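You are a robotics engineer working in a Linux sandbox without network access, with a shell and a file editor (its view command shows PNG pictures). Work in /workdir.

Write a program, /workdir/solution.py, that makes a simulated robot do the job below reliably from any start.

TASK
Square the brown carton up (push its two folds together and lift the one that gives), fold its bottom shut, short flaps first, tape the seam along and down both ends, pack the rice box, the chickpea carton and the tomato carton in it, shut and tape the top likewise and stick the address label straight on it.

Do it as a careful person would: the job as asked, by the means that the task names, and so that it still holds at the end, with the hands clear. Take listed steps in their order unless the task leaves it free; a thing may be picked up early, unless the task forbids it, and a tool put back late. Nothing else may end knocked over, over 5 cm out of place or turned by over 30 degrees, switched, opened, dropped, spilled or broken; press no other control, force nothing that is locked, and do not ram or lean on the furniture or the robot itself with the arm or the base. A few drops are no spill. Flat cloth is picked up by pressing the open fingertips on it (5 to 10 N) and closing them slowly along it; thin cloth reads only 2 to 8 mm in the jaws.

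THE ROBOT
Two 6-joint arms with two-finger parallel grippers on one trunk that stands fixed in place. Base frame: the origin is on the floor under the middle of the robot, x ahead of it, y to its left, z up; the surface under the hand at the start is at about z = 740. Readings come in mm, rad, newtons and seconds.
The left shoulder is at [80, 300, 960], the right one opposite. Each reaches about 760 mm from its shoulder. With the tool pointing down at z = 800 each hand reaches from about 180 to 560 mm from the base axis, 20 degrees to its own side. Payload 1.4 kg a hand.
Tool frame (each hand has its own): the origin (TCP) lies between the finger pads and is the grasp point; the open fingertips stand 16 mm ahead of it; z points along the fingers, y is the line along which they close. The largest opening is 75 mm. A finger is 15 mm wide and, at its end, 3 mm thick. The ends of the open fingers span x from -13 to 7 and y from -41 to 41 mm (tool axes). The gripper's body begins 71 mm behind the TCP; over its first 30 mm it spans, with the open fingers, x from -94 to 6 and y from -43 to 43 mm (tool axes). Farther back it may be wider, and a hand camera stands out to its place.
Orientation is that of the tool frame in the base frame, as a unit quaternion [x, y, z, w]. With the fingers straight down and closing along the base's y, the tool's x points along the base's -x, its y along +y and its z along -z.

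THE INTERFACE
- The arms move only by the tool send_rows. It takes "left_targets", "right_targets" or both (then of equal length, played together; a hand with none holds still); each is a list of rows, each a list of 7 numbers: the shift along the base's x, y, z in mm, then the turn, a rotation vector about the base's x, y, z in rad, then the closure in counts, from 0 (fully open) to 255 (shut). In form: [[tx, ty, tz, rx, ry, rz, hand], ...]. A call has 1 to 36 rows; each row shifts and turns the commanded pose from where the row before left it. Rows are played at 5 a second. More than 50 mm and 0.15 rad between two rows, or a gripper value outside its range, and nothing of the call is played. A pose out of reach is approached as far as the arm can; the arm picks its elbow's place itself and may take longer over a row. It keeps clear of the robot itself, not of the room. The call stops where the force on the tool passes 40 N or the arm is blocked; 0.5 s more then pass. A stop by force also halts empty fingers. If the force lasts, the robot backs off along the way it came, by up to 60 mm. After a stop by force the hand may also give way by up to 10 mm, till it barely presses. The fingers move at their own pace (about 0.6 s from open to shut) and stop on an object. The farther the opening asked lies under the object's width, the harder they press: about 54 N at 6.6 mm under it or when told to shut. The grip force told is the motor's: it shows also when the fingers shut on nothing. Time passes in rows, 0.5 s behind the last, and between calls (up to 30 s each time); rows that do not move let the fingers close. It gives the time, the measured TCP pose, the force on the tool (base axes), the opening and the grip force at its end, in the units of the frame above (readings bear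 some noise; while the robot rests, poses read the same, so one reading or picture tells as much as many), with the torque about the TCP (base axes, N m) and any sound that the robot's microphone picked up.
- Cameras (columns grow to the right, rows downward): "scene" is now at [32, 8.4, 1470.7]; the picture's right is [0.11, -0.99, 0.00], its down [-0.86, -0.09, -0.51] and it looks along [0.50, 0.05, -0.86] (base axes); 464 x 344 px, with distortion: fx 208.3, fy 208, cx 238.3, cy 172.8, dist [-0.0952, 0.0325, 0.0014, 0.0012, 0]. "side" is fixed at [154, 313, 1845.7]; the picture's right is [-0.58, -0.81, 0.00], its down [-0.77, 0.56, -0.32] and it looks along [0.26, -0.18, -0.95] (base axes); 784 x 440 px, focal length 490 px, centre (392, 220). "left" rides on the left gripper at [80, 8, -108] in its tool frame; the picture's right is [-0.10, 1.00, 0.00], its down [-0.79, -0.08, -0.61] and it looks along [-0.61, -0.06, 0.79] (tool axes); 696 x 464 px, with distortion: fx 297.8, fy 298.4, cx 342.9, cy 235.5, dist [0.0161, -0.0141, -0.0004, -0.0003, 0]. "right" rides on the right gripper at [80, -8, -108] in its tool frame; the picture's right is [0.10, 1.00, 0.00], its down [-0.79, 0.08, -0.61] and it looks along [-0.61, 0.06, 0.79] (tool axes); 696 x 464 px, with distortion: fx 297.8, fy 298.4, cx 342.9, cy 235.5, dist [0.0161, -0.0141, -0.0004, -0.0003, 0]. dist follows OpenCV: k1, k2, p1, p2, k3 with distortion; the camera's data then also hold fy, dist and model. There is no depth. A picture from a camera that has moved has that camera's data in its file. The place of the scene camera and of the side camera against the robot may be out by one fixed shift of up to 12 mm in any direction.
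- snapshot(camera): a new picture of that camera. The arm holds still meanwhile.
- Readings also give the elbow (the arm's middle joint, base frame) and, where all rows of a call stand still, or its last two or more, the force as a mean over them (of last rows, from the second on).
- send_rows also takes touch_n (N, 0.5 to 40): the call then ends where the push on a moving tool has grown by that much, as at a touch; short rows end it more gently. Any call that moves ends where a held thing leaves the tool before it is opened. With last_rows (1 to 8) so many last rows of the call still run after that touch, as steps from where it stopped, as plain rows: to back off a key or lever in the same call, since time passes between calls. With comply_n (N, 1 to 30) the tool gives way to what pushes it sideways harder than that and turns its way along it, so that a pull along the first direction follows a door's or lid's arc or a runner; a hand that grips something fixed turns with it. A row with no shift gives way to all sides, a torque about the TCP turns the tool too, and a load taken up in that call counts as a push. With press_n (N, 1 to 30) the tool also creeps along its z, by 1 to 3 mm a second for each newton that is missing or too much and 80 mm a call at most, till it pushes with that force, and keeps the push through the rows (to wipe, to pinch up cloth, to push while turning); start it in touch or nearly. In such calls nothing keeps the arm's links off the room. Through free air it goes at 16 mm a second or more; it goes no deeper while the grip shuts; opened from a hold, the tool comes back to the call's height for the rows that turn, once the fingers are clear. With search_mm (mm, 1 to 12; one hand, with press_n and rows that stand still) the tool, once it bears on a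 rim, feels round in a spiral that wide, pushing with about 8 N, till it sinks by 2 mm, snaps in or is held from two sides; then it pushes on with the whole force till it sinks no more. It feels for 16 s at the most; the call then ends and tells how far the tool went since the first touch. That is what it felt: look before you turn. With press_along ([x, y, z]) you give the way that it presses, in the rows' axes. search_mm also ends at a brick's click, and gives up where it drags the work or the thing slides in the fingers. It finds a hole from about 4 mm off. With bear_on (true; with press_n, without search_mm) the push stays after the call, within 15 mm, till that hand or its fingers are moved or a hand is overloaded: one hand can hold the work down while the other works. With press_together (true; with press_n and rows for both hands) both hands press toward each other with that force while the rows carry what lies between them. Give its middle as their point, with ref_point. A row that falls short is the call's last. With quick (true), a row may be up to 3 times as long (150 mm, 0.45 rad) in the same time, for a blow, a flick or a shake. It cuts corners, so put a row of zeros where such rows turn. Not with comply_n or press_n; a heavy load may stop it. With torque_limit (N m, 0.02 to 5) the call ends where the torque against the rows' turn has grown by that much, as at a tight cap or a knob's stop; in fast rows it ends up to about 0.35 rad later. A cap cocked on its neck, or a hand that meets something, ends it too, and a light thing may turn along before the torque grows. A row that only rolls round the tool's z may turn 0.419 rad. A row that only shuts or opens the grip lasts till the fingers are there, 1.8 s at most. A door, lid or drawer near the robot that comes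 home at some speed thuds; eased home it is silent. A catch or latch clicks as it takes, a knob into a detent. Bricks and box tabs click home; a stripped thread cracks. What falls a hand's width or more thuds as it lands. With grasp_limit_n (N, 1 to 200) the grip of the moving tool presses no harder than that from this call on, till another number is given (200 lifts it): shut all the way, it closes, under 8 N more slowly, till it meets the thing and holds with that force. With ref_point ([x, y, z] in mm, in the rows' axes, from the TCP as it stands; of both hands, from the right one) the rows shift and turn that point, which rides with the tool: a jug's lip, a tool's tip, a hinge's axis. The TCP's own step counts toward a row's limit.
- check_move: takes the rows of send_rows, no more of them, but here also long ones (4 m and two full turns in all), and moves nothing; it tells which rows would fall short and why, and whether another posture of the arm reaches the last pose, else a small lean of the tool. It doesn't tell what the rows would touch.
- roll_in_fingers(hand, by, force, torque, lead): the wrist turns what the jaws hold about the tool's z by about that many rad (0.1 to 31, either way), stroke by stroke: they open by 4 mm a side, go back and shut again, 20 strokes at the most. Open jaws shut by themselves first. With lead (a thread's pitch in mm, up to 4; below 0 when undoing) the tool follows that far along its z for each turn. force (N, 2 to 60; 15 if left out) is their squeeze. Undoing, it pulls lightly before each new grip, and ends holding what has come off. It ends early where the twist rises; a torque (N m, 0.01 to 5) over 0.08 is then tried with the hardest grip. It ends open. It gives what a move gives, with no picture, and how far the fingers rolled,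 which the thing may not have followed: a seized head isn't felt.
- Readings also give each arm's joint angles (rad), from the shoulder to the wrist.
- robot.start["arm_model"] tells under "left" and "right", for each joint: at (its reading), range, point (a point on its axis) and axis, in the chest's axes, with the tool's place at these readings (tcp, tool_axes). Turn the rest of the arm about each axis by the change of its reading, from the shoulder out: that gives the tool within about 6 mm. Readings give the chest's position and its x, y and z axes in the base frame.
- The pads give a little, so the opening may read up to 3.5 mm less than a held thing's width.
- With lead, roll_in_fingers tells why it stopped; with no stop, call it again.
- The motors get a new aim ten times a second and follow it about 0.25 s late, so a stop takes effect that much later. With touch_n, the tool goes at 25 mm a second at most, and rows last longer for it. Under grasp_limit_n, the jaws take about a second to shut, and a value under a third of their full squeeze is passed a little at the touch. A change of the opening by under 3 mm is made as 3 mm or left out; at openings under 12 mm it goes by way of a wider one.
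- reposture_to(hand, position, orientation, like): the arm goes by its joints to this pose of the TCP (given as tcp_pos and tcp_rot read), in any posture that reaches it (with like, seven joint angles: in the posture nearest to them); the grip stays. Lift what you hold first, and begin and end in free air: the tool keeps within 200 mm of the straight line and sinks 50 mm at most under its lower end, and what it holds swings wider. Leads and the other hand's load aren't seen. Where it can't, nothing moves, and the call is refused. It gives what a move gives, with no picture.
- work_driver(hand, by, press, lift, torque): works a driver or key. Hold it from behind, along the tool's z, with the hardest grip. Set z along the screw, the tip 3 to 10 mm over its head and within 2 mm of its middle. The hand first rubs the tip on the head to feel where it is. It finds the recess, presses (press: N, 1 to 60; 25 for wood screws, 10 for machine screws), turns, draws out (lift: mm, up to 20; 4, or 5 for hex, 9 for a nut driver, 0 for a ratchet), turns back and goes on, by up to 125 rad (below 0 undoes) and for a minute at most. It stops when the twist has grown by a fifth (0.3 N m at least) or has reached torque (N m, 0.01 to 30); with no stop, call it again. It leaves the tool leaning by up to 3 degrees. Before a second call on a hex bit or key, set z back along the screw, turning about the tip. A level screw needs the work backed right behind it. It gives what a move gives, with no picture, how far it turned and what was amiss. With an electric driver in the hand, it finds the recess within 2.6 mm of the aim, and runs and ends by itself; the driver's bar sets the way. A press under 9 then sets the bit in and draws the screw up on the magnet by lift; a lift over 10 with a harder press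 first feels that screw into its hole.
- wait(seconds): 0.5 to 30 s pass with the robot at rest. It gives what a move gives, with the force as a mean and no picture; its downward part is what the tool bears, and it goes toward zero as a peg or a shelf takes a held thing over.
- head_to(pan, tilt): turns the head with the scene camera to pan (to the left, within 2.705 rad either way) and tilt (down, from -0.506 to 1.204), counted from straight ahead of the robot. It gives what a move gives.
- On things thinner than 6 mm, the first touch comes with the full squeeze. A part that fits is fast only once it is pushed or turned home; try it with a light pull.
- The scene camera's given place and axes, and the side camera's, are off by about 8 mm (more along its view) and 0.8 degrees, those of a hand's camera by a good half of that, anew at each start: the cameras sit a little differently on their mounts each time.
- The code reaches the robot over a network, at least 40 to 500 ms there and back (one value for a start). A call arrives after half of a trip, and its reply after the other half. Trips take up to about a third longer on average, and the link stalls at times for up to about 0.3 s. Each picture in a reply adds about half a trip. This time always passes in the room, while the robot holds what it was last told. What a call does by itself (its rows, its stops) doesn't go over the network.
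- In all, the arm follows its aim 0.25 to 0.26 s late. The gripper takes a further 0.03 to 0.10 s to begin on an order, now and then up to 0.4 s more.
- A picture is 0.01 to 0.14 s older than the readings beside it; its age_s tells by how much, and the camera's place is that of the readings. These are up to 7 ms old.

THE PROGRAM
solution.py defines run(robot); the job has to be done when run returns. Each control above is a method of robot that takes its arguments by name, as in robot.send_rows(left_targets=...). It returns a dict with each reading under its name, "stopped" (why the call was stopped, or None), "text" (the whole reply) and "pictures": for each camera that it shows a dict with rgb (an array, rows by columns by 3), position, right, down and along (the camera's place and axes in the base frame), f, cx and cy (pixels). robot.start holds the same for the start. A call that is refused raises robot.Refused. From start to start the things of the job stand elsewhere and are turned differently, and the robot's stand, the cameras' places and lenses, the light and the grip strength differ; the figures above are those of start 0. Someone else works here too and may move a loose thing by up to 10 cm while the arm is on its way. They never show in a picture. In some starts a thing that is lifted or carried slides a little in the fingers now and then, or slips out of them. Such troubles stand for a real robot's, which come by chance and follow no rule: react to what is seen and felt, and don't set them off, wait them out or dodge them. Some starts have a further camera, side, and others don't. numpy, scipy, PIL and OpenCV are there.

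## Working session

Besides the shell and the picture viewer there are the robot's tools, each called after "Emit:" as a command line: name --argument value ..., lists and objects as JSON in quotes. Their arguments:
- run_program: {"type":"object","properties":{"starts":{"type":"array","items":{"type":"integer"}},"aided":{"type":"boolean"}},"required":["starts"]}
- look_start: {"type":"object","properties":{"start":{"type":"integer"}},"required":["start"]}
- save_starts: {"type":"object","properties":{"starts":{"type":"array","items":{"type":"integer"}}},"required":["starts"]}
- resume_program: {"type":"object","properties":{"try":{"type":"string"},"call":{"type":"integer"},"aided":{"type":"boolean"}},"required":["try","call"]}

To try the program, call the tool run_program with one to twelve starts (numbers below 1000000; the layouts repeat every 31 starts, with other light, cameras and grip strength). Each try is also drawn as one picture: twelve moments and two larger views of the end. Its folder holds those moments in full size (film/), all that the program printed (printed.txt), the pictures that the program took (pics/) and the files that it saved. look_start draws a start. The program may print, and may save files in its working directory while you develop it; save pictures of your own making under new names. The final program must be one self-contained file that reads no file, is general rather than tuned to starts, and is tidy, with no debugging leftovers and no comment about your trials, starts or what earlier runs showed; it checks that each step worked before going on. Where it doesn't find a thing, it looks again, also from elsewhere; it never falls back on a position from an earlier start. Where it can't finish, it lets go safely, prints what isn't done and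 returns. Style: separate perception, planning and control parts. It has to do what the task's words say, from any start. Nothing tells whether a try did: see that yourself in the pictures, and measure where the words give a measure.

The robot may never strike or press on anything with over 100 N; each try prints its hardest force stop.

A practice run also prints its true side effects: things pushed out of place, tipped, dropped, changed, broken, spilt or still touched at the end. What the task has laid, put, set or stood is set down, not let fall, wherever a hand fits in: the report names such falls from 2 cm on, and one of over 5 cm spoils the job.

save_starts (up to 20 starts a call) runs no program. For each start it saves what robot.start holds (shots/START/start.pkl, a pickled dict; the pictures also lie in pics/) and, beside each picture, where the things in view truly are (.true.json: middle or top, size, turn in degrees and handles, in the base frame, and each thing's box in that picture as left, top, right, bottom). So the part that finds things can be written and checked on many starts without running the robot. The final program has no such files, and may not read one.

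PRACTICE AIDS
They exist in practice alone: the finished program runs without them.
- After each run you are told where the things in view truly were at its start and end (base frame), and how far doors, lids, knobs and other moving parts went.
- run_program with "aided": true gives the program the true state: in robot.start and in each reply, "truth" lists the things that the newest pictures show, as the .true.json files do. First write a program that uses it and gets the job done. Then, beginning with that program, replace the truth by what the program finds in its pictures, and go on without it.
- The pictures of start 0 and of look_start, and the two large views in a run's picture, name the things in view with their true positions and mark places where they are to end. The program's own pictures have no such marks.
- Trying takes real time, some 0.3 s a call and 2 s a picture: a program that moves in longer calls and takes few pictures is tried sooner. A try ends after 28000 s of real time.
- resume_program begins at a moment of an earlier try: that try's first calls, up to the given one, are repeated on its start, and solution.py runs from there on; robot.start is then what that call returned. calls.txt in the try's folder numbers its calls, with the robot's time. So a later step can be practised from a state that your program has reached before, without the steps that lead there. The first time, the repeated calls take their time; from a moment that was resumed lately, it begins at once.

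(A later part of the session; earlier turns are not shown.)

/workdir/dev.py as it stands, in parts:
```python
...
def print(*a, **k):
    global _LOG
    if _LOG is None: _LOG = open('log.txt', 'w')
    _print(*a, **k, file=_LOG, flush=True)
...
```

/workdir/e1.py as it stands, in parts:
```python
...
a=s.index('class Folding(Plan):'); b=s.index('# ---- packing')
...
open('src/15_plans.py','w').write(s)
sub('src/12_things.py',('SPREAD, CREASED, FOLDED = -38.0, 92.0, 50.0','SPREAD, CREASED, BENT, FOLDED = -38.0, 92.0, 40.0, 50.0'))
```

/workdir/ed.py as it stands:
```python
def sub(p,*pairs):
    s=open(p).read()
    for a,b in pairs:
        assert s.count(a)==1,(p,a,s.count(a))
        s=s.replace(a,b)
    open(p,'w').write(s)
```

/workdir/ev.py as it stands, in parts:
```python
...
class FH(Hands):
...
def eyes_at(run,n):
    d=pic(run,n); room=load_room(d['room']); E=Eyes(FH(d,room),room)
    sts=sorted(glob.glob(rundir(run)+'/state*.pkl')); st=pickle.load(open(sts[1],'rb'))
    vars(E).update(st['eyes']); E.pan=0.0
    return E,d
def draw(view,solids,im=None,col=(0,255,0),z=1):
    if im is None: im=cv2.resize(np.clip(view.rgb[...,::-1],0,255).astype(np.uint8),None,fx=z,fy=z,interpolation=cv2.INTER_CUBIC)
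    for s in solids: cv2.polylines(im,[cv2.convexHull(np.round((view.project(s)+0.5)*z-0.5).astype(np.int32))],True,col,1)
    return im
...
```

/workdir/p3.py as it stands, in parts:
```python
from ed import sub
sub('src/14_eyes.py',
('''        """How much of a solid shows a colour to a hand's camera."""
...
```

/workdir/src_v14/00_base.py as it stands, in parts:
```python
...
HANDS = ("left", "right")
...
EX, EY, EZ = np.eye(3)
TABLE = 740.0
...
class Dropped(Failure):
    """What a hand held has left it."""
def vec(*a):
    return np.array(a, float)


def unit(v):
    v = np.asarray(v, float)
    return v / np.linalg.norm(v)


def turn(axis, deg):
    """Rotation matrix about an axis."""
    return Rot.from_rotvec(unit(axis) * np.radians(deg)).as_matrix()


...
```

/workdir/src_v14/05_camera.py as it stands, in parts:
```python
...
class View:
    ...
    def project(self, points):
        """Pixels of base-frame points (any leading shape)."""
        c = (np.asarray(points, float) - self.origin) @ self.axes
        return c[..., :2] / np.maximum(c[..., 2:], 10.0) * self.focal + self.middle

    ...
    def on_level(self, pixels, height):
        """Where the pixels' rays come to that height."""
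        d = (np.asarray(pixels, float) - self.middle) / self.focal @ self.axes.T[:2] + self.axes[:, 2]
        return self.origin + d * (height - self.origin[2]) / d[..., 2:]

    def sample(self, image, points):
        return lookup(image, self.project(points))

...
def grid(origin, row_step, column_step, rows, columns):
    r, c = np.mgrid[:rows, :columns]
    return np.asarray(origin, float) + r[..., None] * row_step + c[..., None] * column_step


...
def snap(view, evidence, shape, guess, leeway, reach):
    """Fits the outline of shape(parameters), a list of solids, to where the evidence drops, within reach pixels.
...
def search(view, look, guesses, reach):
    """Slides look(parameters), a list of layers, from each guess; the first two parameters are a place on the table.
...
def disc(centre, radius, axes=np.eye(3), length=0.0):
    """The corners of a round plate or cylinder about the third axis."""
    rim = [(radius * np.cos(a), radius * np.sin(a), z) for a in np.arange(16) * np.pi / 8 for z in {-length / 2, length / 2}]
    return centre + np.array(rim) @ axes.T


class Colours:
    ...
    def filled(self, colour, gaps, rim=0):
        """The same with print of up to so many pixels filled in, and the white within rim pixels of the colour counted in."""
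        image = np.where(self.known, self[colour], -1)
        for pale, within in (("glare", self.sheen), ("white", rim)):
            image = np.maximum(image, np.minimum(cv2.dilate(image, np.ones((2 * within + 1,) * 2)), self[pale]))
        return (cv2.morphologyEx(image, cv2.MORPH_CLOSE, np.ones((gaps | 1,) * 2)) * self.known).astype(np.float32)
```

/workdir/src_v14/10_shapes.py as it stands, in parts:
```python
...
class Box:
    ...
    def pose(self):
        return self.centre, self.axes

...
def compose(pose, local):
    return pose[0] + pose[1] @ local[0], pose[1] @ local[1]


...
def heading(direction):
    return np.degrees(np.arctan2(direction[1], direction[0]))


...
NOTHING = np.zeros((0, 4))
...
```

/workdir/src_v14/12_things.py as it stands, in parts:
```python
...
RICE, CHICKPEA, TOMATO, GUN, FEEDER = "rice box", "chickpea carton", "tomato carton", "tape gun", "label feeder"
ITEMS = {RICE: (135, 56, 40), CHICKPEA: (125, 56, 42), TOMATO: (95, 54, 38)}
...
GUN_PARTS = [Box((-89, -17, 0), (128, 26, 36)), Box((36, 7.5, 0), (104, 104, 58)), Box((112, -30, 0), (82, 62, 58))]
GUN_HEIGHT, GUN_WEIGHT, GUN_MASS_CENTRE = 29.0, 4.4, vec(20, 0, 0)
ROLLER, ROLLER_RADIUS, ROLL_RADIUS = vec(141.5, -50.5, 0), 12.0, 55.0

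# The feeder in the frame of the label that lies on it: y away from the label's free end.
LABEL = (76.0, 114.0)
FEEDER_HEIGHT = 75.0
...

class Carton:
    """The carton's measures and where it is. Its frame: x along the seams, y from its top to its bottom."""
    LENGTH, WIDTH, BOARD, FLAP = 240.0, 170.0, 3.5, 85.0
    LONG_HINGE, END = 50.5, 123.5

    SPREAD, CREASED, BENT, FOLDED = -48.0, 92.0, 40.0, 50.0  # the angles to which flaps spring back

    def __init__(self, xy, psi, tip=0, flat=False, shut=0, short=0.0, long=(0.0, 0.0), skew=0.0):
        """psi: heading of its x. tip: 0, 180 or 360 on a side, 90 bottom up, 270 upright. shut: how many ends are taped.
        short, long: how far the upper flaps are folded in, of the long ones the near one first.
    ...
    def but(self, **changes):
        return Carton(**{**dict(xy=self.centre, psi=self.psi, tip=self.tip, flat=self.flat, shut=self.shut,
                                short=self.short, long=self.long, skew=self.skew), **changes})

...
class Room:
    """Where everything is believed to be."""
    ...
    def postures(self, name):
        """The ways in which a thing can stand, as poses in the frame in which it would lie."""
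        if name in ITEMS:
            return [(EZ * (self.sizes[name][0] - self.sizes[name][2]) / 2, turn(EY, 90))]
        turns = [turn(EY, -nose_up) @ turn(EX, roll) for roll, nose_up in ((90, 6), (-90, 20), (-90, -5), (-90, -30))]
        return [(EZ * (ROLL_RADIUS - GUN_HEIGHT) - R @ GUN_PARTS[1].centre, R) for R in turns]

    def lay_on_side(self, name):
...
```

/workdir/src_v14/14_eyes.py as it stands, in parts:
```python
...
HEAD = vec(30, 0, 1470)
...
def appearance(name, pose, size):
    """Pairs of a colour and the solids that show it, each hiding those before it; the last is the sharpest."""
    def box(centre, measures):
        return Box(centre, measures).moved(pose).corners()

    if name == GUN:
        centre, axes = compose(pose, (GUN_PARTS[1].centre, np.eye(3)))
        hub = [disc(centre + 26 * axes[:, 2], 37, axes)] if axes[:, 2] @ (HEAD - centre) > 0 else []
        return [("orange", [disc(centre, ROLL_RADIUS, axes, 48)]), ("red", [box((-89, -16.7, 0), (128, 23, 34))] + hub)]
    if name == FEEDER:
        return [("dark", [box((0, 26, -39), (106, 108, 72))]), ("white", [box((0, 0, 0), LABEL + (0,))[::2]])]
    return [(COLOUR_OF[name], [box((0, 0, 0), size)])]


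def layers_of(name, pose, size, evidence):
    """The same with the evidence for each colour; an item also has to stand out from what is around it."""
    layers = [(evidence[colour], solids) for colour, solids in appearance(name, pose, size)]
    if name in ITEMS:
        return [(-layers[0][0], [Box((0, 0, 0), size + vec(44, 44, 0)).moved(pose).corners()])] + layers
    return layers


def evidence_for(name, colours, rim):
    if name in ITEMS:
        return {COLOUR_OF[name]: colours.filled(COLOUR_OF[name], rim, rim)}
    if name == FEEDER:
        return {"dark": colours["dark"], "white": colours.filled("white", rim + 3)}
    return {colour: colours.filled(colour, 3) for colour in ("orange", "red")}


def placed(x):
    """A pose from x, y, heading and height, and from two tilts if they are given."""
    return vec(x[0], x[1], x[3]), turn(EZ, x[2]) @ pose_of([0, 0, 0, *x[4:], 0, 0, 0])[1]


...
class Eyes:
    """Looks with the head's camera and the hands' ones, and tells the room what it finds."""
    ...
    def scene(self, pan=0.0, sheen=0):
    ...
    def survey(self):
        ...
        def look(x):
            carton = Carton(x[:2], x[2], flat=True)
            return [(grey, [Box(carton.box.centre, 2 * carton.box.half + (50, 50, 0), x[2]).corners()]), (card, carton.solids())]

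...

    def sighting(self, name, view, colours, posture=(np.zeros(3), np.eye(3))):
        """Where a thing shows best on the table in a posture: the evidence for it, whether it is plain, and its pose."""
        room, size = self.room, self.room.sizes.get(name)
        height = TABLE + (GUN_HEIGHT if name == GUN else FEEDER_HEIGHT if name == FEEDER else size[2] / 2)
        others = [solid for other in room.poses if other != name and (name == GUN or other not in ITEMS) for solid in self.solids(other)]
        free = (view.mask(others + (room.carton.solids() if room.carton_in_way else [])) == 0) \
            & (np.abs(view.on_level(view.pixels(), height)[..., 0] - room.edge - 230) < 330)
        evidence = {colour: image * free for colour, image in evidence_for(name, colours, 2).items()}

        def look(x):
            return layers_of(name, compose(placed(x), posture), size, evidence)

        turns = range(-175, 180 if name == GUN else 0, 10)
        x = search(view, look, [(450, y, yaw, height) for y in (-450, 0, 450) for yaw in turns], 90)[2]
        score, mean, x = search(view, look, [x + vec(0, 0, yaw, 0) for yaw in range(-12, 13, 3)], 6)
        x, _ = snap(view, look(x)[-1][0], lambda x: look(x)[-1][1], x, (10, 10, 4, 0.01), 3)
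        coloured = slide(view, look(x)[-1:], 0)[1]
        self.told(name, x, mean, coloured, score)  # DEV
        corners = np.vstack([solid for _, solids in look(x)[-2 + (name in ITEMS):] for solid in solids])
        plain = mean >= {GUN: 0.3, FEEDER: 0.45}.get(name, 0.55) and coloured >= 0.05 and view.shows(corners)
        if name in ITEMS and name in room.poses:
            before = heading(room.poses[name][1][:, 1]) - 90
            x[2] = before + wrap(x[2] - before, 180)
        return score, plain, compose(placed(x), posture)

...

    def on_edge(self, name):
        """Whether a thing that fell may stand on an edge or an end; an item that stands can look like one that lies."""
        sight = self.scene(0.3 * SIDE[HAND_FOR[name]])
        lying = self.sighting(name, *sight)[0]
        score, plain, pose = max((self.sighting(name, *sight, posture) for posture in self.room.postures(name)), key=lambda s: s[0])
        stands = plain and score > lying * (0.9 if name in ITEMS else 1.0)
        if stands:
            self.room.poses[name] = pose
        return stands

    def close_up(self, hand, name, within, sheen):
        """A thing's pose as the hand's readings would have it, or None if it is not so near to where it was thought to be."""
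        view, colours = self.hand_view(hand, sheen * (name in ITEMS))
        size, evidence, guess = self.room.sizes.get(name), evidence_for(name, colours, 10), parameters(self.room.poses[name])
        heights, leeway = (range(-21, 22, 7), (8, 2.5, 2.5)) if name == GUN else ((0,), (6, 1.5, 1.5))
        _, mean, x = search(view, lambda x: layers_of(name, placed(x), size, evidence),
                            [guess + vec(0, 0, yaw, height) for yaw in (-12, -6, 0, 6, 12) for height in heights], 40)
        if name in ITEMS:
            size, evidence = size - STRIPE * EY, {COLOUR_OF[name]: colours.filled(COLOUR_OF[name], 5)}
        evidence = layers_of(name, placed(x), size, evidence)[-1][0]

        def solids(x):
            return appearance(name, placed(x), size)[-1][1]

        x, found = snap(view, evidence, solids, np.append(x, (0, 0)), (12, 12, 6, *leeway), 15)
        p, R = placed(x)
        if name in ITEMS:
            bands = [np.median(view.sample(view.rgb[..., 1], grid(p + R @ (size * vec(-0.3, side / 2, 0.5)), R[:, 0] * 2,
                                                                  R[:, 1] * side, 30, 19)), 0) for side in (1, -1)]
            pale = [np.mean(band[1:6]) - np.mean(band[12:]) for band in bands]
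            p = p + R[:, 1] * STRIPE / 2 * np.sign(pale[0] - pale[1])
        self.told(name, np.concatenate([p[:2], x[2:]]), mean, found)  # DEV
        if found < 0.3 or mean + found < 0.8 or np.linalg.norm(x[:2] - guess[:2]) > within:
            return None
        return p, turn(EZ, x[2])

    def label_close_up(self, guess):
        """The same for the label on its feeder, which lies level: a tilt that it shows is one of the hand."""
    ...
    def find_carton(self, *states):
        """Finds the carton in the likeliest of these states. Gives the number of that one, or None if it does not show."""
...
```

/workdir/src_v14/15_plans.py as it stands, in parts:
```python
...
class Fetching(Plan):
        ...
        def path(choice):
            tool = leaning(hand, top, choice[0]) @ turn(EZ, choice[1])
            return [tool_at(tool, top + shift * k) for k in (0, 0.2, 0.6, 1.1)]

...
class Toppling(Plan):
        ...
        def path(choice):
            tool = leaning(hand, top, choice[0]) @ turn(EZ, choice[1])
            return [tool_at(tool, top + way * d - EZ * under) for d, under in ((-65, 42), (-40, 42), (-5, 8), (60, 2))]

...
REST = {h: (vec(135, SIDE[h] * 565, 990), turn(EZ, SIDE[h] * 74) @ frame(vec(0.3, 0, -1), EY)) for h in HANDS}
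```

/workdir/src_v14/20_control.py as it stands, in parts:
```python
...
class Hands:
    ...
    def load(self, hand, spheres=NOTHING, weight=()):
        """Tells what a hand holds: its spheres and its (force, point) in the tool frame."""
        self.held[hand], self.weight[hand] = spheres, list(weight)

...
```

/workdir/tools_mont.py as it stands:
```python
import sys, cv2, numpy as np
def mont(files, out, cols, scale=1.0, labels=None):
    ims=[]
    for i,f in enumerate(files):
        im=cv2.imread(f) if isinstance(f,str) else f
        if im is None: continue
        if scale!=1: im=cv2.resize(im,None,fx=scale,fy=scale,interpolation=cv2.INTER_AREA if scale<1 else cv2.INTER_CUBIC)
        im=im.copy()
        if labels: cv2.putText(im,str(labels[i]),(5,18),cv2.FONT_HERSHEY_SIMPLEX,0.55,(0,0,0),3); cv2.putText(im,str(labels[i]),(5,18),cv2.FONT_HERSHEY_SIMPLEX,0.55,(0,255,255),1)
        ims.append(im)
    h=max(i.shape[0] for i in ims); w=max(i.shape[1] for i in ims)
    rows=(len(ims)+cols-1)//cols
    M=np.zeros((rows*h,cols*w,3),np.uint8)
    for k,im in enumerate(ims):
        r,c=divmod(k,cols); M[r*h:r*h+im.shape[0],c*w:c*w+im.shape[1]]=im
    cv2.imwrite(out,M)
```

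```bash
cd /workdir; cat mk.sh clean.sh ey.sh last.sh dryall.sh; cat e_y.py; grep -n "def \|^class " dev.py | head -70; ls start0/pics; python3 -c "
import json;print(json.dumps(json.load(open('shots/0/pics/000_scene.true.json')))[:1500])" 2>/dev/null || ls shots | head
```

```text
#!/bin/bash
# dev build without extra pictures
cd /workdir; cat src/*.py | grep -v -E '(peek\(\)|H\.picture\("[a-z]+"\))  # DEV' > solution.py; cat dev.py e.py >> solution.py
#!/bin/bash
cd /workdir; cat src/*.py | grep -v '# DEV' > ${1:-solution.py}; python3 -m py_compile ${1:-solution.py}
#!/bin/bash
cd /workdir; cat src/*.py dev.py e_y.py > solution.py; [ -n "$1" ] && echo "RUN,CALL='$1',$2" >> solution.py; [ -n "$3" ] && echo "$3" >> solution.py; true
#!/bin/bash
cd /workdir; d=$(ls -d runs/* | sort | tail -1); echo $d; grep -v picture $d/log.txt | sed -E 's/ +/ /g; s/array//g' | cut -c1-${2:-230} | tail -${1:-7}; date +%T
#!/bin/bash
cd /workdir; cat src/*.py dev.py e.py > /tmp/dry_solution.py
one(){ OMP_NUM_THREADS=1 OPENBLAS_NUM_THREADS=1 python3 dry.py $1 > /tmp/dryout_$1.txt 2>&1; }
export -f one
echo ${@:-$(seq 0 30)} | tr ' ' '\n' | xargs -P2 -I{} bash -c 'one {}'
for i in ${@:-$(seq 0 30)}; do python3 - $i <<'P'
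import sys,re
t=open('/tmp/dryout_%s.txt'%sys.argv[1]).read()
low=[f'{a}{b}' for a,b in re.findall(r'plan (\w+) (-?[\d.]+)',t) if float(b)<0.4]
last=re.findall(r'step (\d+)',t)
print(sys.argv[1],'step',last[-1:] ,re.findall(r'edge (\d+)',t),re.findall(r'workplace (\[.*?\])',t),'moves',t.count('Moving'),low,re.findall(r'!!! (\w+\(.*\))\n',t)[:1] or (t[-200:] if '!!!' in t or 'Error' in t else ''),[l[:70] for l in t.split('\n') if re.match(r'\d+ \{',l) and not re.match(r"\d+ \{'(left|right) table': \(-[0-9],",l) and 'REACH\': ((0.0' not in l and '((-0.01), 1,' not in l and '((-0.02), 1,' not in l])
P
done
def exp(robot):
    J,k=resume(robot,RUN,CALL); H,room=J.hands,J.room
    DEV['n']=212; H.closure['right']=255
    for h in HANDS: H.settle(h)
    J.holding['right']=(GUN,TAPING_GRASP,room.poses[GUN])
    J.let_go()
    J.ready(GUN,[TAPING_GRASP]); J.pick(GUN,lambda: Taking(room,GUN,TAPING_GRASP)); J.let_go()
9:def print(*a, **k):
13:def _trace(s, part):
24:def _seen(s, camera, reply):
36:def _tilt(s, part):
44:def _short(t):
54:def true_carton(T, c):
72:def angles(T):
76:def _count(s): DEV['n'] += 1
77:def _told(s, name, x, *a):
81:def _told_carton(s, c, x, score, mean, found):
83:def _report(s, kind, result):
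92:def _told_roller(s, carton, place, contrast):
95:def _peek(s):
101:class DryEyes:
102:    def __init__(s, H, room): s.H, s.room, s.mounts, s.labelled = H, room, {}, False
103:    def check_hand(s, hand): pass
104:    def survey(s):
110:    def find(s, n): pass
111:    def on_table(s, n): return True
112:    def on_edge(s, n): return False
113:    def label_close_up(s, g): s.H.robot.width = 0; return g
114:    def close_up(s, hand, n, within, sheen):
117:    def share(s, hand, colour, solid): return 0.2
118:    def find_carton(s, *states):
121:    def carton_moved(s): return False
122:    def find_roller(s, *a): return None
123:    def taped_share(s): return 1.0
124:    def find_label(s):
127:    def peek(s): pass
128:def true_roller(H, c, T):
133:def roller(strip, plan):
136:def room_state(room):
138:def load_room(room, st):
143:def mark(J, k, label=''):
147:def resume(robot, run, call):
154:def steps(J, first=0, last=99, tries=3):
158:def run(robot):
000_left.json
000_left.png
000_right.json
000_right.png
000_scene.json
000_scene.png
000_side.json
000_side.png
{"time_s": 0.0, "things": [{"name": "brown carton", "centre": [349.0, 141.0, 742.0], "size": [240.0, 101.0, 4.0], "yaw": -77.0, "tilt": 0, "foot_top_z": [740.0, 743.0]}, {"name": "rice box", "centre": [352.0, 550.0, 760.0], "size": [135.0, 56.0, 40.0], "yaw": -122.0, "tilt": 0, "foot_top_z": [740.0, 780.0], "box": [100, 168, 134, 200]}, {"name": "brown carton inside", "top": [306.0, 131.0, 828.0], "size": [228.0, 158.0], "yaw": -77.0}, {"name": "chickpea carton", "centre": [375.0, 377.0, 761.0], "size": [125.0, 56.0, 42.0], "yaw": -141.0, "tilt": 0, "foot_top_z": [740.0, 782.0], "box": [146, 168, 172, 199]}, {"name": "tomato carton", "centre": [418.0, -387.0, 759.0], "size": [95.0, 54.0, 38.0], "yaw": 99.0, "tilt":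 0, "foot_top_z": [740.0, 778.0], "box": [335, 185, 352, 199]}, {"name": "address label", "centre": [545.0, 368.0, 815.0], "size": [76.0, 114.0, 0.0], "yaw": -123.0, "tilt": 0, "foot_top_z": [814.0, 816.0], "box": [156, 128, 184, 149]}, {"name": "brown carton back bottom flap", "centre": [295.0, -46.0, 752.0], "handles": [[269.0, -91.0, 752.0]], "moves": "turns", "axis": [0.22, -0.98, 0.0], "pivot": [337.0, -36.0, 752.0], "now": 0.0, "shut_open": [90.0, 0.0], "box": [230, 199, 296, 228]}, {"name": "brown carton back wall", "centre": [386.0, -25.0, 752.0], "moves": "turns", "axis": [-0.98, -0.22, 0.0], "pivot": [413.0, -142.0, 750.0], "now": 178.0, "shut_open": [90.0, 0.0], "box": [227, 175, 292, 206]}, {"name": "brown carton front bottom flap", "centre": [258.0, 120
```

```bash
cd /workdir; cat > evc.py <<'E'
exec(open('/workdir/ev.py').read())
import json
def cpic(run,n,cam='scene'):
    f=f'/workdir/runs/{run}/pics/{n:03d}_{cam}'; d=json.load(open(f+'.json')); d['rgb']=cv2.imread(f+'.png')[...,::-1].copy(); return d
def ceyes(run,first=7):
    room=Room(); read={}
    for h in HANDS:
        read[h+'_tcp_pos']=REST[h][0]; read[h+'_tcp_rot']=Rot.from_matrix(REST[h][1]).as_quat(); read[h+'_opening']=0
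    first=sorted(int(os.path.basename(f)[:3]) for f in glob.glob(f'/workdir/runs/{run}/pics/*_scene.png'))[1]
    d=dict(read=read,held={h:NOTHING for h in HANDS},pic=cpic(run,first)); E=Eyes(FH(d,room),room); E.survey(); return E,d
E
cat > t1.py <<'E'
exec(open('/workdir/evc.py').read())
import os
E,d=ceyes('104_start423'); print(E.room.edge)
d['pic']=cpic('104_start423',596); v,c=E.scene()
raw=d['pic']; K=np.array([[raw['f'],0,raw['cx']],[0,raw['fy'],raw['cy']],[0,0,1]])
def at(u,w,z):
    p=np.array([[[290+(u-600+0.5)/4-0.5,60+(w+0.5)/4-0.5]]]); n=cv2.undistortPoints(p,K,np.array(raw['dist']))[0,0]
    return v.on_level(n*v.focal+v.middle,z)
h0,h1=at(975,305,740+46),at(1108,350,740+46); x=unit(h0-h1); y=np.cross(-EZ,x)
o=h1+x*153+y*17; print(o,heading(x))
for u,w in ((805,243),(812,232),(900,222),(1010,258),(1002,304),(815,254),(915,240)):
    p=at(u,w,740+58)-o; print(u,w,round(p@x),round(p@y))
# sign extents
ims=[]
for run in sorted(glob.glob('runs/104_start*')):
    run=os.path.basename(run); E,d=ceyes(run); v,c=E.scene(); e=E.room.edge
    g=grid((e+800,450,TABLE),-3*EX,-3*EY,150,300); im=v.sample(v.rgb,g)[...,::-1].clip(0,255).astype(np.uint8).copy()
    cv2.rectangle(im,(int((450-230)/3),0),(int((450+330)/3),int(400/3)),(0,255,0),1); cv2.putText(im,'%s e%d'%(run[-3:],e),(2,145),0,0.4,(0,0,255)); ims.append(im)
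cv2.imwrite('v/a.png',np.vstack([np.hstack(ims[i:i+4]) for i in range(0,12,4)]))
E
cat lib.py | head -20; python3 t1.py 2>&1 | grep -v "mount\|flat carton"
```

```text
import glob,pickle,json,sys,os
for f in sorted(glob.glob('/workdir/src/*.py')): exec(compile(open(f).read(),f,'exec'))
from tools_mont import mont
np.set_printoptions(precision=1,suppress=True,linewidth=200)
def start(i): return pickle.load(open(f'/workdir/shots/{i}/start.pkl','rb'))
def truth(i):
    T={}
    for f in glob.glob(f'/workdir/shots/{i}/pics/*.true.json'):
        for t in json.load(open(f))['things']: T[t['name']]=t
    return T
def rundir(run): return sorted(glob.glob('/workdir/runs/*'))[-1] if run=='last' else glob.glob('/workdir/runs/%s*'%run)[0]
def pic(run,n): return pickle.load(open(glob.glob(rundir(run)+'/p%03d_*.pkl'%n)[0],'rb'))
def plots(series,cols=3,w=330,h=230,out='/workdir/v/a.png'):
    """series: list of (title, [(x,y),...])"""
    rows=(len(series)+cols-1)//cols; im=np.full((rows*h,cols*w,3),255,np.uint8)
    C=[(200,0,0),(0,0,220),(0,150,0),(0,140,220),(150,0,150),(0,0,0)]
    for k,(t,xs) in enumerate(series):
        X=np.concatenate([x for x,y in xs]);Y=np.concatenate([y for x,y in xs]); x0,x1,y0,y1=X.min(),X.max()+1e-9,Y.min(),Y.max()+1e-9
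        ox,oy=(k%cols)*w,(k//cols)*h
        P=lambda x,y:(int(ox+10+(x-x0)/(x1-x0)*(w-20)),int(oy+h-10-(y-y0)/(y1-y0)*(h-35)))
272.0
[ 552.8 -507.3  786. ] 68.4571477534164
805 243 129 -22
812 232 125 -7
900 222 50 39
1010 258 -53 40
1002 304 -50 -17
815 254 118 -31
915 240 34 23
```

View /workdir/v/a.png

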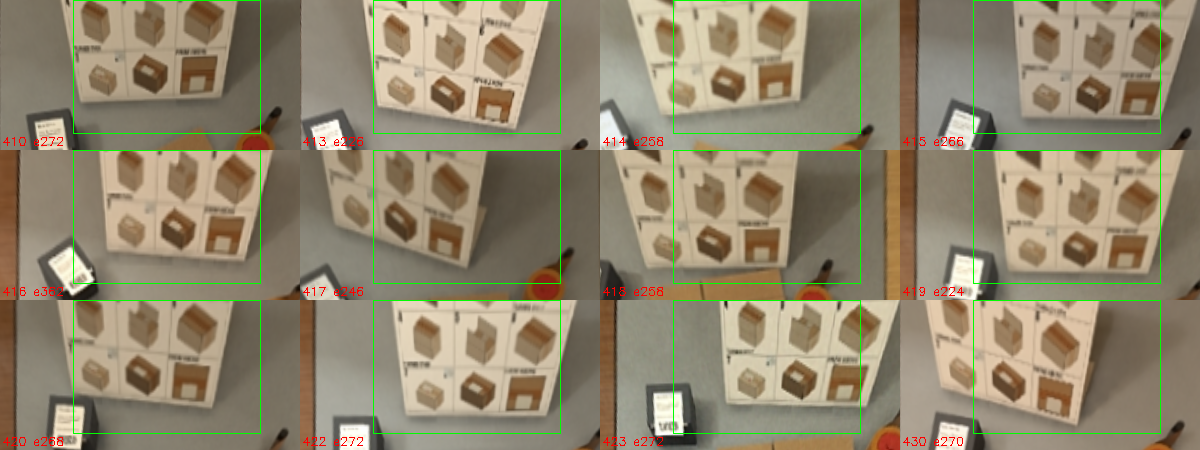

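```bash
cd /workdir; cp -r src src_v14b 2>/dev/null; cat > p1.py <<'E'
from ed import sub
sub('src/12_things.py',
("""ROLLER, ROLLER_RADIUS, ROLL_RADIUS = vec(141.5, -50.5, 0), 12.0, 55.0
""","""ROLLER, ROLLER_RADIUS, ROLL_RADIUS = vec(141.5, -50.5, 0), 12.0, 55.0
GUN_PLATE = np.array([(135, -42, -28), (50, 24, -28), (-52, 24, -28), (-52, -32, -28), (120, -52, -28)])
FLAT, FACE_DOWN = (np.zeros(3), np.eye(3)), (np.zeros(3), turn(EX, 180))
"""),
("""class Carton:
""","""def gun_on_edge(roll, nose_up):
    \"\"\"The pose of the gun that stands on its roll, in the frame in which it would lie.\"\"\"
    R = turn(EY, -nose_up) @ turn(EX, roll)
    return EZ * (ROLL_RADIUS - GUN_HEIGHT) - R @ GUN_PARTS[1].centre, R


def face_down(pose):
    return pose[1][2, 2] < -0.7


class Carton:
"""),
('''        """The ways in which a thing can stand, as poses in the frame in which it would lie."""''','''        """The other ways in which a thing can come to rest, as poses in the frame in which it would lie."""'''),
("""        turns = [turn(EY, -nose_up) @ turn(EX, roll) for roll, nose_up in ((90, 6), (-90, 20), (-90, -5), (-90, -30))]
        return [(EZ * (ROLL_RADIUS - GUN_HEIGHT) - R @ GUN_PARTS[1].centre, R) for R in turns]
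""","""        return [gun_on_edge(*turns) for turns in ((90, 6), (-90, 20), (-90, -5), (-90, -30))] + [FACE_DOWN]
"""))
sub('src/14_eyes.py',
("""        hub = [disc(centre + 26 * axes[:, 2], 37, axes)] if axes[:, 2] @ (HEAD - centre) > 0 else []
        return [("orange", [disc(centre, ROLL_RADIUS, axes, 48)]), ("red", [box((-89, -16.7, 0), (128, 23, 34))] + hub)]
""","""        side = np.sign(axes[:, 2] @ (HEAD - centre))
        roll, hub = disc(centre, ROLL_RADIUS, axes, 48), disc(centre + 26 * side * axes[:, 2], 37, axes)
        if axes[2, 2] > 0.7:
            return [("orange", [roll]), ("red", [box((-89, -16.7, 0), (128, 23, 34)), hub])]
        plate = [GUN_PLATE @ axes.T + pose[0]] * int(side < 0)
        return [("orange", [roll]), ("red", [hub]), ("any", plate), ("red", [box((-102, -16.7, 0), (102, 23, 34))])]
"""),
("""    return {colour: colours.filled(colour, 3) for colour in ("orange", "red")}
""","""    return {"orange": colours.filled("orange", 3), "red": colours.filled("red", 3), "any": 0 * colours["red"]}
"""),
("def sighting(self, name, view, colours, posture=(np.zeros(3), np.eye(3))):","def sighting(self, name, view, colours, posture=FLAT):"),
("""        corners = np.vstack([solid for _, solids in look(x)[-2 + (name in ITEMS):] for solid in solids])
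""","""        corners = np.vstack([solid for _, solids in look(x)[name in ITEMS:] for solid in solids])
"""),
("""    def on_edge(self, name):
        \"\"\"Whether a thing that fell may stand on an edge or an end; an item that stands can look like one that lies.\"\"\"
""","""    def askew(self, name):
        \"\"\"Whether a thing that fell may stand, or lie on its face; an item that stands can look like one that lies.\"\"\"
"""),
("""        stands = plain and score > lying * (0.9 if name in ITEMS else 1.0)
        if stands:
            self.room.poses[name] = pose
        return stands
""","""        askew = plain and score > lying * (0.9 if name in ITEMS else 1.0)
        if askew:
            self.room.poses[name] = pose
        return askew
"""),
("""        _, mean, x = search(view, lambda x: layers_of(name, placed(x), size, evidence),
""","""        posture = FACE_DOWN if face_down(self.room.poses[name]) else FLAT
        _, mean, x = search(view, lambda x: layers_of(name, compose(placed(x), posture), size, evidence),
"""),
("""            return appearance(name, placed(x), size)[-1][1]

        x, found = snap(view, evidence, solids, np.append(x, (0, 0)), (12, 12, 6, *leeway), 15)
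""","""            return appearance(name, compose(placed(x), posture), size)[-1][1]

        x, found = snap(view, evidence, solids, np.append(x, (0, 0)), (12, 12, 6, *leeway), 15)
"""),
("""        return p, turn(EZ, x[2])

    def label_close_up""","""        return p, turn(EZ, x[2]) @ posture[1]

    def label_close_up"""))
E
python3 p1.py; sed -i 's/def on_edge(s, n)/def askew(s, n)/' dev.py
cat > t2.py <<'E'
exec(open('/workdir/evc.py').read())
import os,re,time
ims=[]
def show(E,d,tag,name=GUN):
    v,c=E.scene(E.pan); t0=time.time()
    ly=E.sighting(name,v,c); la=LAST['a']
    res=[E.sighting(name,v,c,p)+(LAST['a'],) for p in E.room.postures(name)]
    k=int(np.argmax([r[0] for r in res]))
    best=res[k] if res[k][0]>ly[0] else ly
    print(tag,'lying',round(ly[0]),int(ly[1]),np.round(la[:2],2).tolist(),'| other',[round(r[0]) for r in res],int(res[k][1]),np.round(res[k][3][:2],2).tolist(),'ASKEW %d'%k if res[k][0]>ly[0] and res[k][1] else '',best[2][0].round(),round(heading(best[2][1][:,0])),round(time.time()-t0,1))
    im=draw(v,[s for _,ss in appearance(name,best[2],None) for s in ss],z=2); u,w=(v.project(best[2][0])*2).astype(int)
    im=np.pad(im,((100,100),(100,100),(0,0))); ims.append(im[w:w+200,u:u+200])
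for run,ns,carton in (('104_start423',(596,598,600),Carton((420,-100),90,tip=270,shut=2)),('104_start430',(265,267,269),Carton((455,-120),98,tip=90,shut=1)),
   ('104_start420',(260,262),Carton((470,-200),98,tip=90,shut=1)),('104_start419',(194,195,196,210,212,214,216),Carton((462,-112),95,tip=90,short=92,long=(50,50)))):
    E,d=ceyes(run); E.room.carton=carton
    for n in (RICE,CHICKPEA,TOMATO): E.room.poses.pop(n)
    d['pic']=cpic(run,ns[0]); print(E.find_carton(),E.room.carton.centre,E.room.carton.psi)
    for n in ns: d['pic']=cpic(run,n); show(E,d,run[-3:]+' %d'%n)
for f in sorted(glob.glob('runs/*/log.txt')):
    run=f.split('/')[1]
    if int(run[:3])<75: continue
    L=open(f).read().split('\n')
    for i,l in enumerate(L):
        if l.startswith("!!! Dropped('the") and 'hand lost' in l:
            for j in range(i,min(i+14,len(L)-1)):
                m=re.match(r'\s*(\d+) picture scene',L[j])
                if m and L[j+1].strip().startswith('saw'):
                    if L[j+1].split()[1]=='tape':
                        try: E,d=eyes_at(run,int(m.group(1)))
                        except Exception as e: break
                        if run=='101_start366': E.room.carton=E.room.carton.but(xy=(445.3,-55),psi=113.4)
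                        show(E,d,run+' '+m.group(1))
                    break
ims+=[ims[0]*0]*(-len(ims)%7)
cv2.imwrite('v/a.png',np.vstack([np.hstack(ims[i:i+7]) for i in range(0,len(ims),7)]))
E
python3 t2.py 2>&1 | grep -v "mount\|flat carton\|faces"
```

```text
0 [ 464.9 -108.   792.2] 95.20469315649106
423 596 lying 13 0 [0.02, 0.0] | other [80, 261, 254, 133, 348] 1 [0.37, 0.57] ASKEW 4 [ 570. -523.  769.] 62 5.7
423 598 lying 1 0 [0.0, 0.0] | other [1, 86, 89, 29, 259] 1 [0.33, 0.54] ASKEW 4 [ 570. -524.  769.] 62 5.1
423 600 lying 15 0 [0.02, 0.0] | other [86, 263, 257, 124, 338] 1 [0.37, 0.56] ASKEW 4 [ 568. -522.  769.] 64 5.7
0 [ 453.5 -110.9  875.5] 99.37838932027412
430 265 lying 0 0 [0.0, 0.0] | other [672, 343, 232, 290, 165] 1 [0.65, 0.25] ASKEW 0 [ 673. -577.  784.] 88 5.9
Traceback (most recent call last):
  File "/workdir/t2.py", line 18, in <module>
    for n in ns: d['pic']=cpic(run,n); show(E,d,run[-3:]+' %d'%n)
                                       ~~~~^^^^^^^^^^^^^^^^^^^^^^
  File "/workdir/t2.py", line 10, in show
    print(tag,'lying',round(ly[0]),int(ly[1]),np.round(la[:2],2).tolist(),'| other',[round(r[0]) for r in res],int(res[k][1]),np.round(res[k][3][:2],2).tolist(),'ASKEW %d'%k if res[k][0]>ly[0] and res[k][1] else '',best[2][0].round(),round(heading(best[2][1][:,0])),round(time.time()-t0,1))
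                      ~~~~~^^^^^^^
OverflowError: cannot convert float infinity to integer
```

View /workdir/v/a.png

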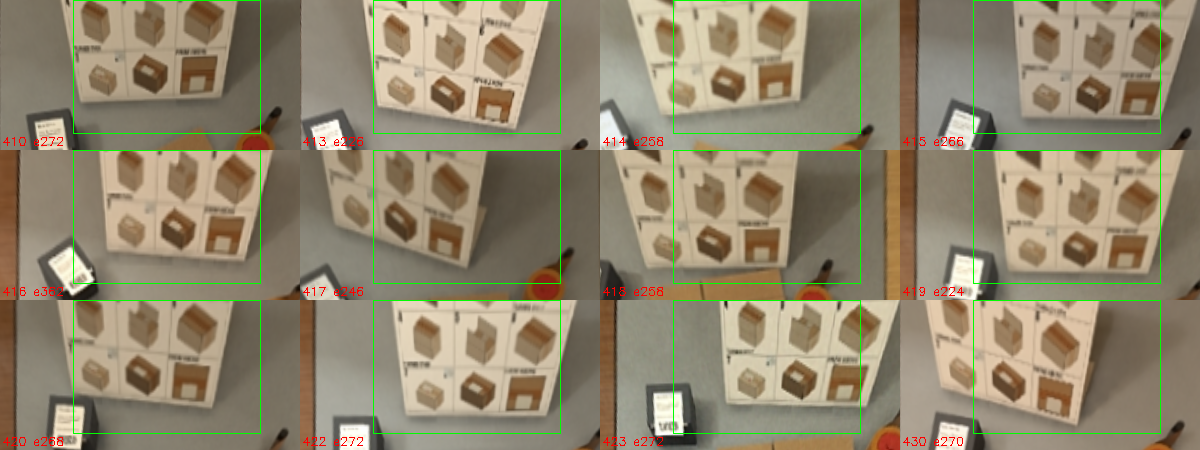

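```bash
cd /workdir; sed -i 's/round(ly\[0\])/np.round(ly[0])/; s/\[round(r\[0\]) for r in res\]/np.round([r[0] for r in res])/; s/(265,267,269)/(265,267,269,271)/' t2.py; sed -i 's/^    im=draw(v/    if not np.isfinite(best[0]): return\n    im=draw(v/' t2.py; python3 t2.py 2>&1 | grep -v "mount\|flat carton\|faces"
```

```text
0 [ 464.9 -108.   792.2] 95.20469315649106
423 596 lying 13.0 0 [0.02, 0.0] | other [ 80. 261. 254. 133. 348.] 1 [0.37, 0.57] ASKEW 4 [ 570. -523.  769.] 62 5.7
423 598 lying 1.0 0 [0.0, 0.0] | other [  1.  86.  89.  29. 259.] 1 [0.33, 0.54] ASKEW 4 [ 570. -524.  769.] 62 5.2
423 600 lying 15.0 0 [0.02, 0.0] | other [ 86. 263. 257. 124. 338.] 1 [0.37, 0.56] ASKEW 4 [ 568. -522.  769.] 64 5.5
0 [ 453.5 -110.9  875.5] 99.37838932027412
430 265 lying 0.0 0 [0.0, 0.0] | other [672. 343. 232. 290. 165.] 1 [0.65, 0.25] ASKEW 0 [ 673. -577.  784.] 88 5.6
430 267 lying -inf 0 [-1.0, -1.0] | other [542. 264. 170. 222. 131.] 1 [0.64, 0.24] ASKEW 0 [ 675. -577.  784.] 86 5.2
430 269 lying 0.0 0 [0.0, -0.0] | other [662. 337. 234. 290. 162.] 1 [0.64, 0.24] ASKEW 0 [ 674. -578.  784.] 88 5.8
430 271 lying 284.0 0 [0.38, -0.91] | other [495. 233. 238. 254. 406.] 1 [0.64, 0.23] ASKEW 0 [ 670. -575.  784.] 88 4.9
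0 [ 460.8 -230.   875.5] 93.44124652795571
420 260 lying 685.0 1 [0.5, 0.58] | other [185. 187. 188. 138. 342.] 1 [0.4, 0.27]  [466.  50. 769.] -79 5.3
420 262 lying 743.0 1 [0.5, 0.59] | other [152. 131. 154. 146. 392.] 1 [0.43, 0.26]  [465.  49. 769.] -80 5.0
0 [ 451.4 -111.   875.5] 98.30783113780346
419 194 lying 1109.0 1 [0.71, 0.65] | other [426. 561. 505. 355. 617.] 1 [0.62, 0.53]  [ 453. -641.  769.] 19 5.2
419 195 lying 1111.0 1 [0.71, 0.65] | other [428. 560. 507. 348. 619.] 1 [0.62, 0.53]  [ 453. -641.  769.] 19 5.2
419 196 lying 1116.0 1 [0.72, 0.65] | other [434. 563. 513. 351. 622.] 1 [0.62, 0.54]  [ 453. -641.  769.] 19 4.9
419 210 lying 339.0 1 [0.5, 0.6] | other [136. 209. 142. 145. 186.] 0 [0.25, -0.98]  [ 640. -364.  769.] 142 4.9
419 212 lying 346.0 1 [0.52, 0.58] | other [143. 254. 136. 132. 202.] 0 [0.25, -0.98]  [ 639. -366.  769.] 142 4.6
419 214 lying 324.0 1 [0.47, 0.56] | other [134. 198. 138. 143. 185.] 0 [0.24, -0.99]  [ 640. -364.  769.] 142 4.5
419 216 lying 354.0 1 [0.48, 0.56] | other [224. 333. 131. 113. 227.] 0 [0.25, -0.98]  [ 638. -367.  769.] 143 4.1
079_start221 435 lying 1204.0 1 [0.71, 0.63] | other [620. 835. 621. 589. 614.] 1 [0.52, 0.55]  [ 488. -624.  769.] 51 5.0
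079_start221 457 lying 33.0 0 [0.06, 0.0] | other [ 16. 206. 146. 165.  33.] 1 [0.37, 0.4] ASKEW 1 [ 717. -365.  790.] 164 5.0
088_start234 238 lying 47.0 0 [0.08, -0.0] | other [ 84. 206. 222. 193. 188.] 0 [0.33, -0.0]  [ 533. -303.  806.] -85 4.3
088_start249 617 lying 593.0 1 [0.57, 0.61] | other [112. 212. 255. 135. 245.] 0 [0.26, 0.47]  [ 593. -365.  769.] 17 4.5
093_start332 213 lying 49.0 0 [0.04, 0.02] | other [535. 756. 295. 266. 235.] 1 [0.72, 0.53] ASKEW 1 [ 479. -565.  790.] 85 4.4
101_start366 185 lying 266.0 1 [0.48, 0.96] | other [450. 487. 682. 708. 255.] 1 [0.73, 0.66] ASKEW 3 [ 579. -280.  819.] 126 5.0
101_start371 417 lying 1380.0 1 [0.81, 0.74] | other [507. 273. 424. 438. 869.] 0 [0.76, 0.52]  [ 566. -669.  769.] -147 5.1
101_start372 188 lying 1448.0 0 [0.8, 0.73] | other [ 814. 1071.  916.  575.  787.] 0 [0.6, 0.61]  [ 432. -657.  769.] 36 5.1
101_start373 33 lying 510.0 1 [0.51, 0.55] | other [119.  84. 121. 149.  91.] 1 [0.31, 0.5]  [ 509. -228.  769.] -11 4.8
101_start373 307 lying 68.0 0 [0.14, -0.0] | other [119.  81.  78.  87.  67.] 0 [0.21, -0.05]  [ 407. -557.  784.] -49 5.0
```

View /workdir/v/a.png

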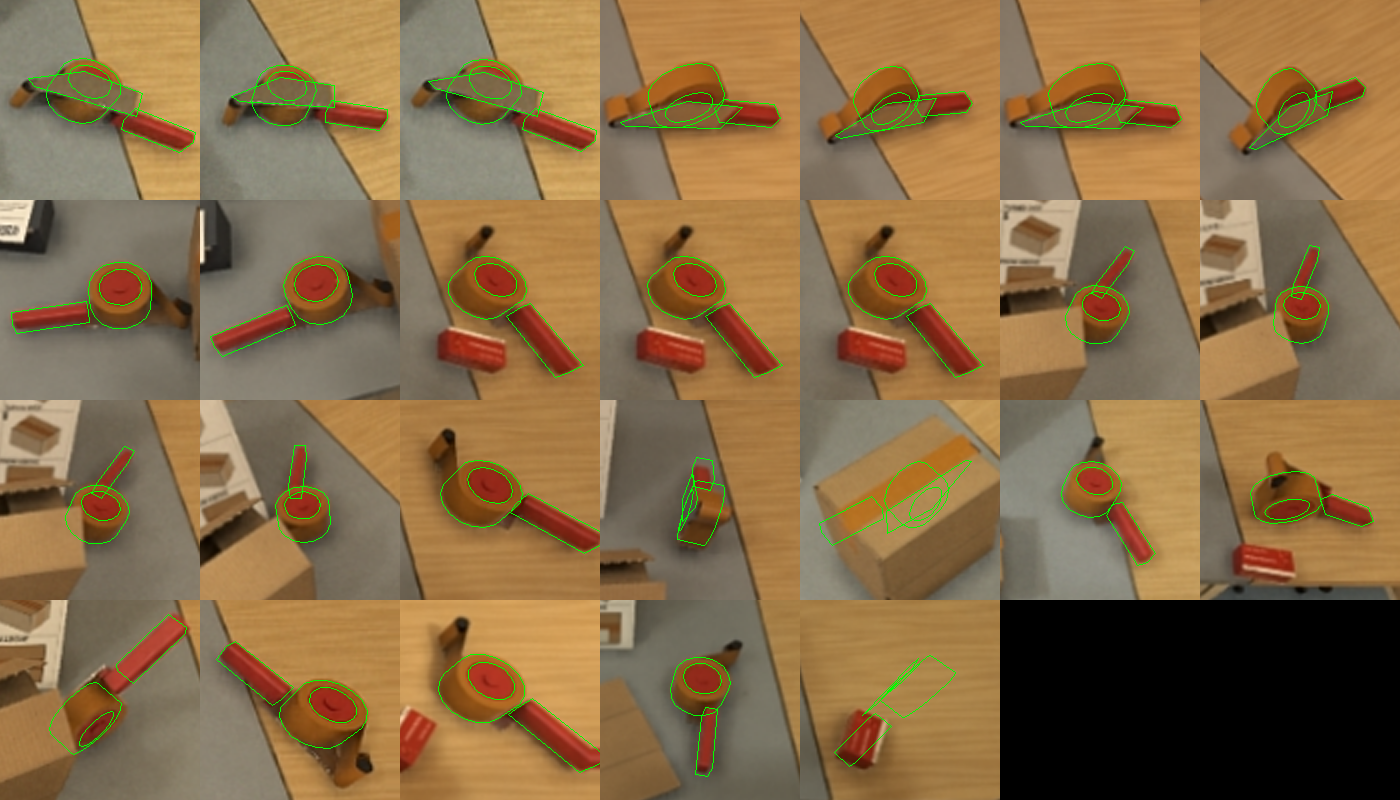

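```bash
cd /workdir; cat src/10_shapes.py | sed -n 1,200p | grep -n "def \|^[A-Z_]* =" ; sed -n '/^def spheres_at/,/^def route/p' src/10_shapes.py; sed -n '/^def route/,$p' src/10_shapes.py;  sed -n '/^def reach/,/^$/p' src/*.py
```

```text
8:    def __init__(self, centre, size, axes=0.0):
13:    def pose(self):
16:    def distance(self, points):
20:    def corners(self):
23:    def moved(self, pose):
27:    def spheres(self):
35:def compose(pose, local):
39:def inverse(pose):
43:def raised(pose, height):
47:def drawn_back(pose, height):
52:def tool_at(R, point, local=TIP):
57:def heading(direction):
62:FINGER = np.array([[1, 1.5, 14, 2], [-7, 2, 8, 2.5], [1, 4, 2, 5], [-15, 3, -3, 4], [-2, 7, -12, 8],
65:PALM = np.array([[x, y, -65, 13] for x in (-7, -32, -56, -81) for y in (-30, 0, 30)]
68:NOTHING = np.zeros((0, 4))
69:ARM = {h: ArmModel(h) for h in HANDS}
72:def arm_spheres(hand, q, opening, held=NOTHING):
86:def spheres_at(hand, poses, opening, held=NOTHING):
90:def whole_arm(hand, spheres):
95:def reach(hand, poses):
100:def clearance(spheres, boxes):
104:def gap_between(one, other):
110:def route(hand, start, end, opening, held, boxes, other, room=40.0):
112:    def gaps(q):
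116:    def line(a, b):
122:    def free(q):
def spheres_at(hand, poses, opening, held=NOTHING):
    return arm_spheres(hand, [ARM[hand].joints(pose) for pose in poses], opening, held)


def whole_arm(hand, spheres):
    """The spheres of a hand and its forearm with those of the upper arm."""
    return np.vstack([spheres, np.linspace(spheres[-1], np.append(ARM[hand].base, 45), 6)[1:]])


def reach(hand, poses):
    """The least joint margin over these poses."""
    return min(ARM[hand].margin(*pose[:2]) for pose in poses)


def clearance(spheres, boxes):
    return min([np.min(b.distance(spheres[..., :3]) - spheres[..., 3]) for b in boxes] + [1e3])


def gap_between(one, other):
    """Least gap between two sets of spheres, for each leading index."""
    d = np.linalg.norm(one[..., :, None, :3] - other[..., None, :, :3], axis=-1)
    return np.min(d - one[..., :, None, 3] - other[..., None, :, 3], axis=(-1, -2))


def route(hand, start, end, opening, held, boxes, other, room=40.0):
def route(hand, start, end, opening, held, boxes, other, room=40.0):
    """Joint angles from start to end that keep clear of the boxes and of the other arm's spheres."""
    def gaps(q):
        s = arm_spheres(hand, q, opening, held)
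        return np.stack([np.min(b.distance(s[..., :3]) - s[..., 3], -1) for b in boxes] + [gap_between(s, other)], -1)

    def line(a, b):
        return np.linspace(a, b, int(np.abs(b - a).max() / 0.07) + 2)

    limits, ends = ARM[hand].RANGE, np.array([start, end])
    at_ends = gaps(ends) - 2

    def free(q):
        away = np.abs(q[:, None] - ends).max(-1)[..., None] * 60
        return np.all(gaps(q) >= np.minimum(room, np.min(at_ends + away, 1)), -1)

    if free(line(start, end)).all():
        return line(start, end)[1:]
    rng = np.random.default_rng(0)
    around = start + (end - start) * rng.choice([0, 0.5, 1], (420, 1))
    nodes = around + rng.normal(size=(420, 6)) * vec(0.6, 0.6, 0.6, 1, 0.7, 0.7) * rng.uniform(0.1, 1, (420, 1))
    nodes = np.clip(nodes, limits[:, 0] + 0.12, limits[:, 1] - 0.12)
    arches = [ARM[hand].joints(raised(ARM[hand].place(q), height)) for q in np.linspace(start, end, 7) for height in (25, 50, 80, 120)]
    nodes = np.vstack([arches, nodes])
    nodes = np.vstack([ends, nodes[free(nodes)]])
    cost = np.linalg.norm((nodes[:, None] - nodes) * vec(1, 1, 1, 0.6, 0.5, 0.3), axis=-1) ** 1.2 + 0.15
    passed = set()
    for _ in range(600):
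        before, path = dijkstra(cost, indices=1, return_predecessors=True)[1], [0]
        if before[0] < 0:
            break
        while path[-1] != 1:
            path.append(before[path[-1]])
        for edge in zip(path, path[1:]):
            if edge not in passed and not free(line(nodes[edge[0]], nodes[edge[1]])).all():
                cost[edge] = cost[edge[::-1]] = 0
                break
            passed.add(edge)
        else:
            return np.vstack([line(nodes[i], nodes[j])[1:] for i, j in zip(path, path[1:])])
    return route(hand, start, end, opening, held, boxes, other, room - 15) if room > 20 else None
def reach(hand, poses):
    """The least joint margin over these poses."""
    return min(ARM[hand].margin(*pose[:2]) for pose in poses)
```

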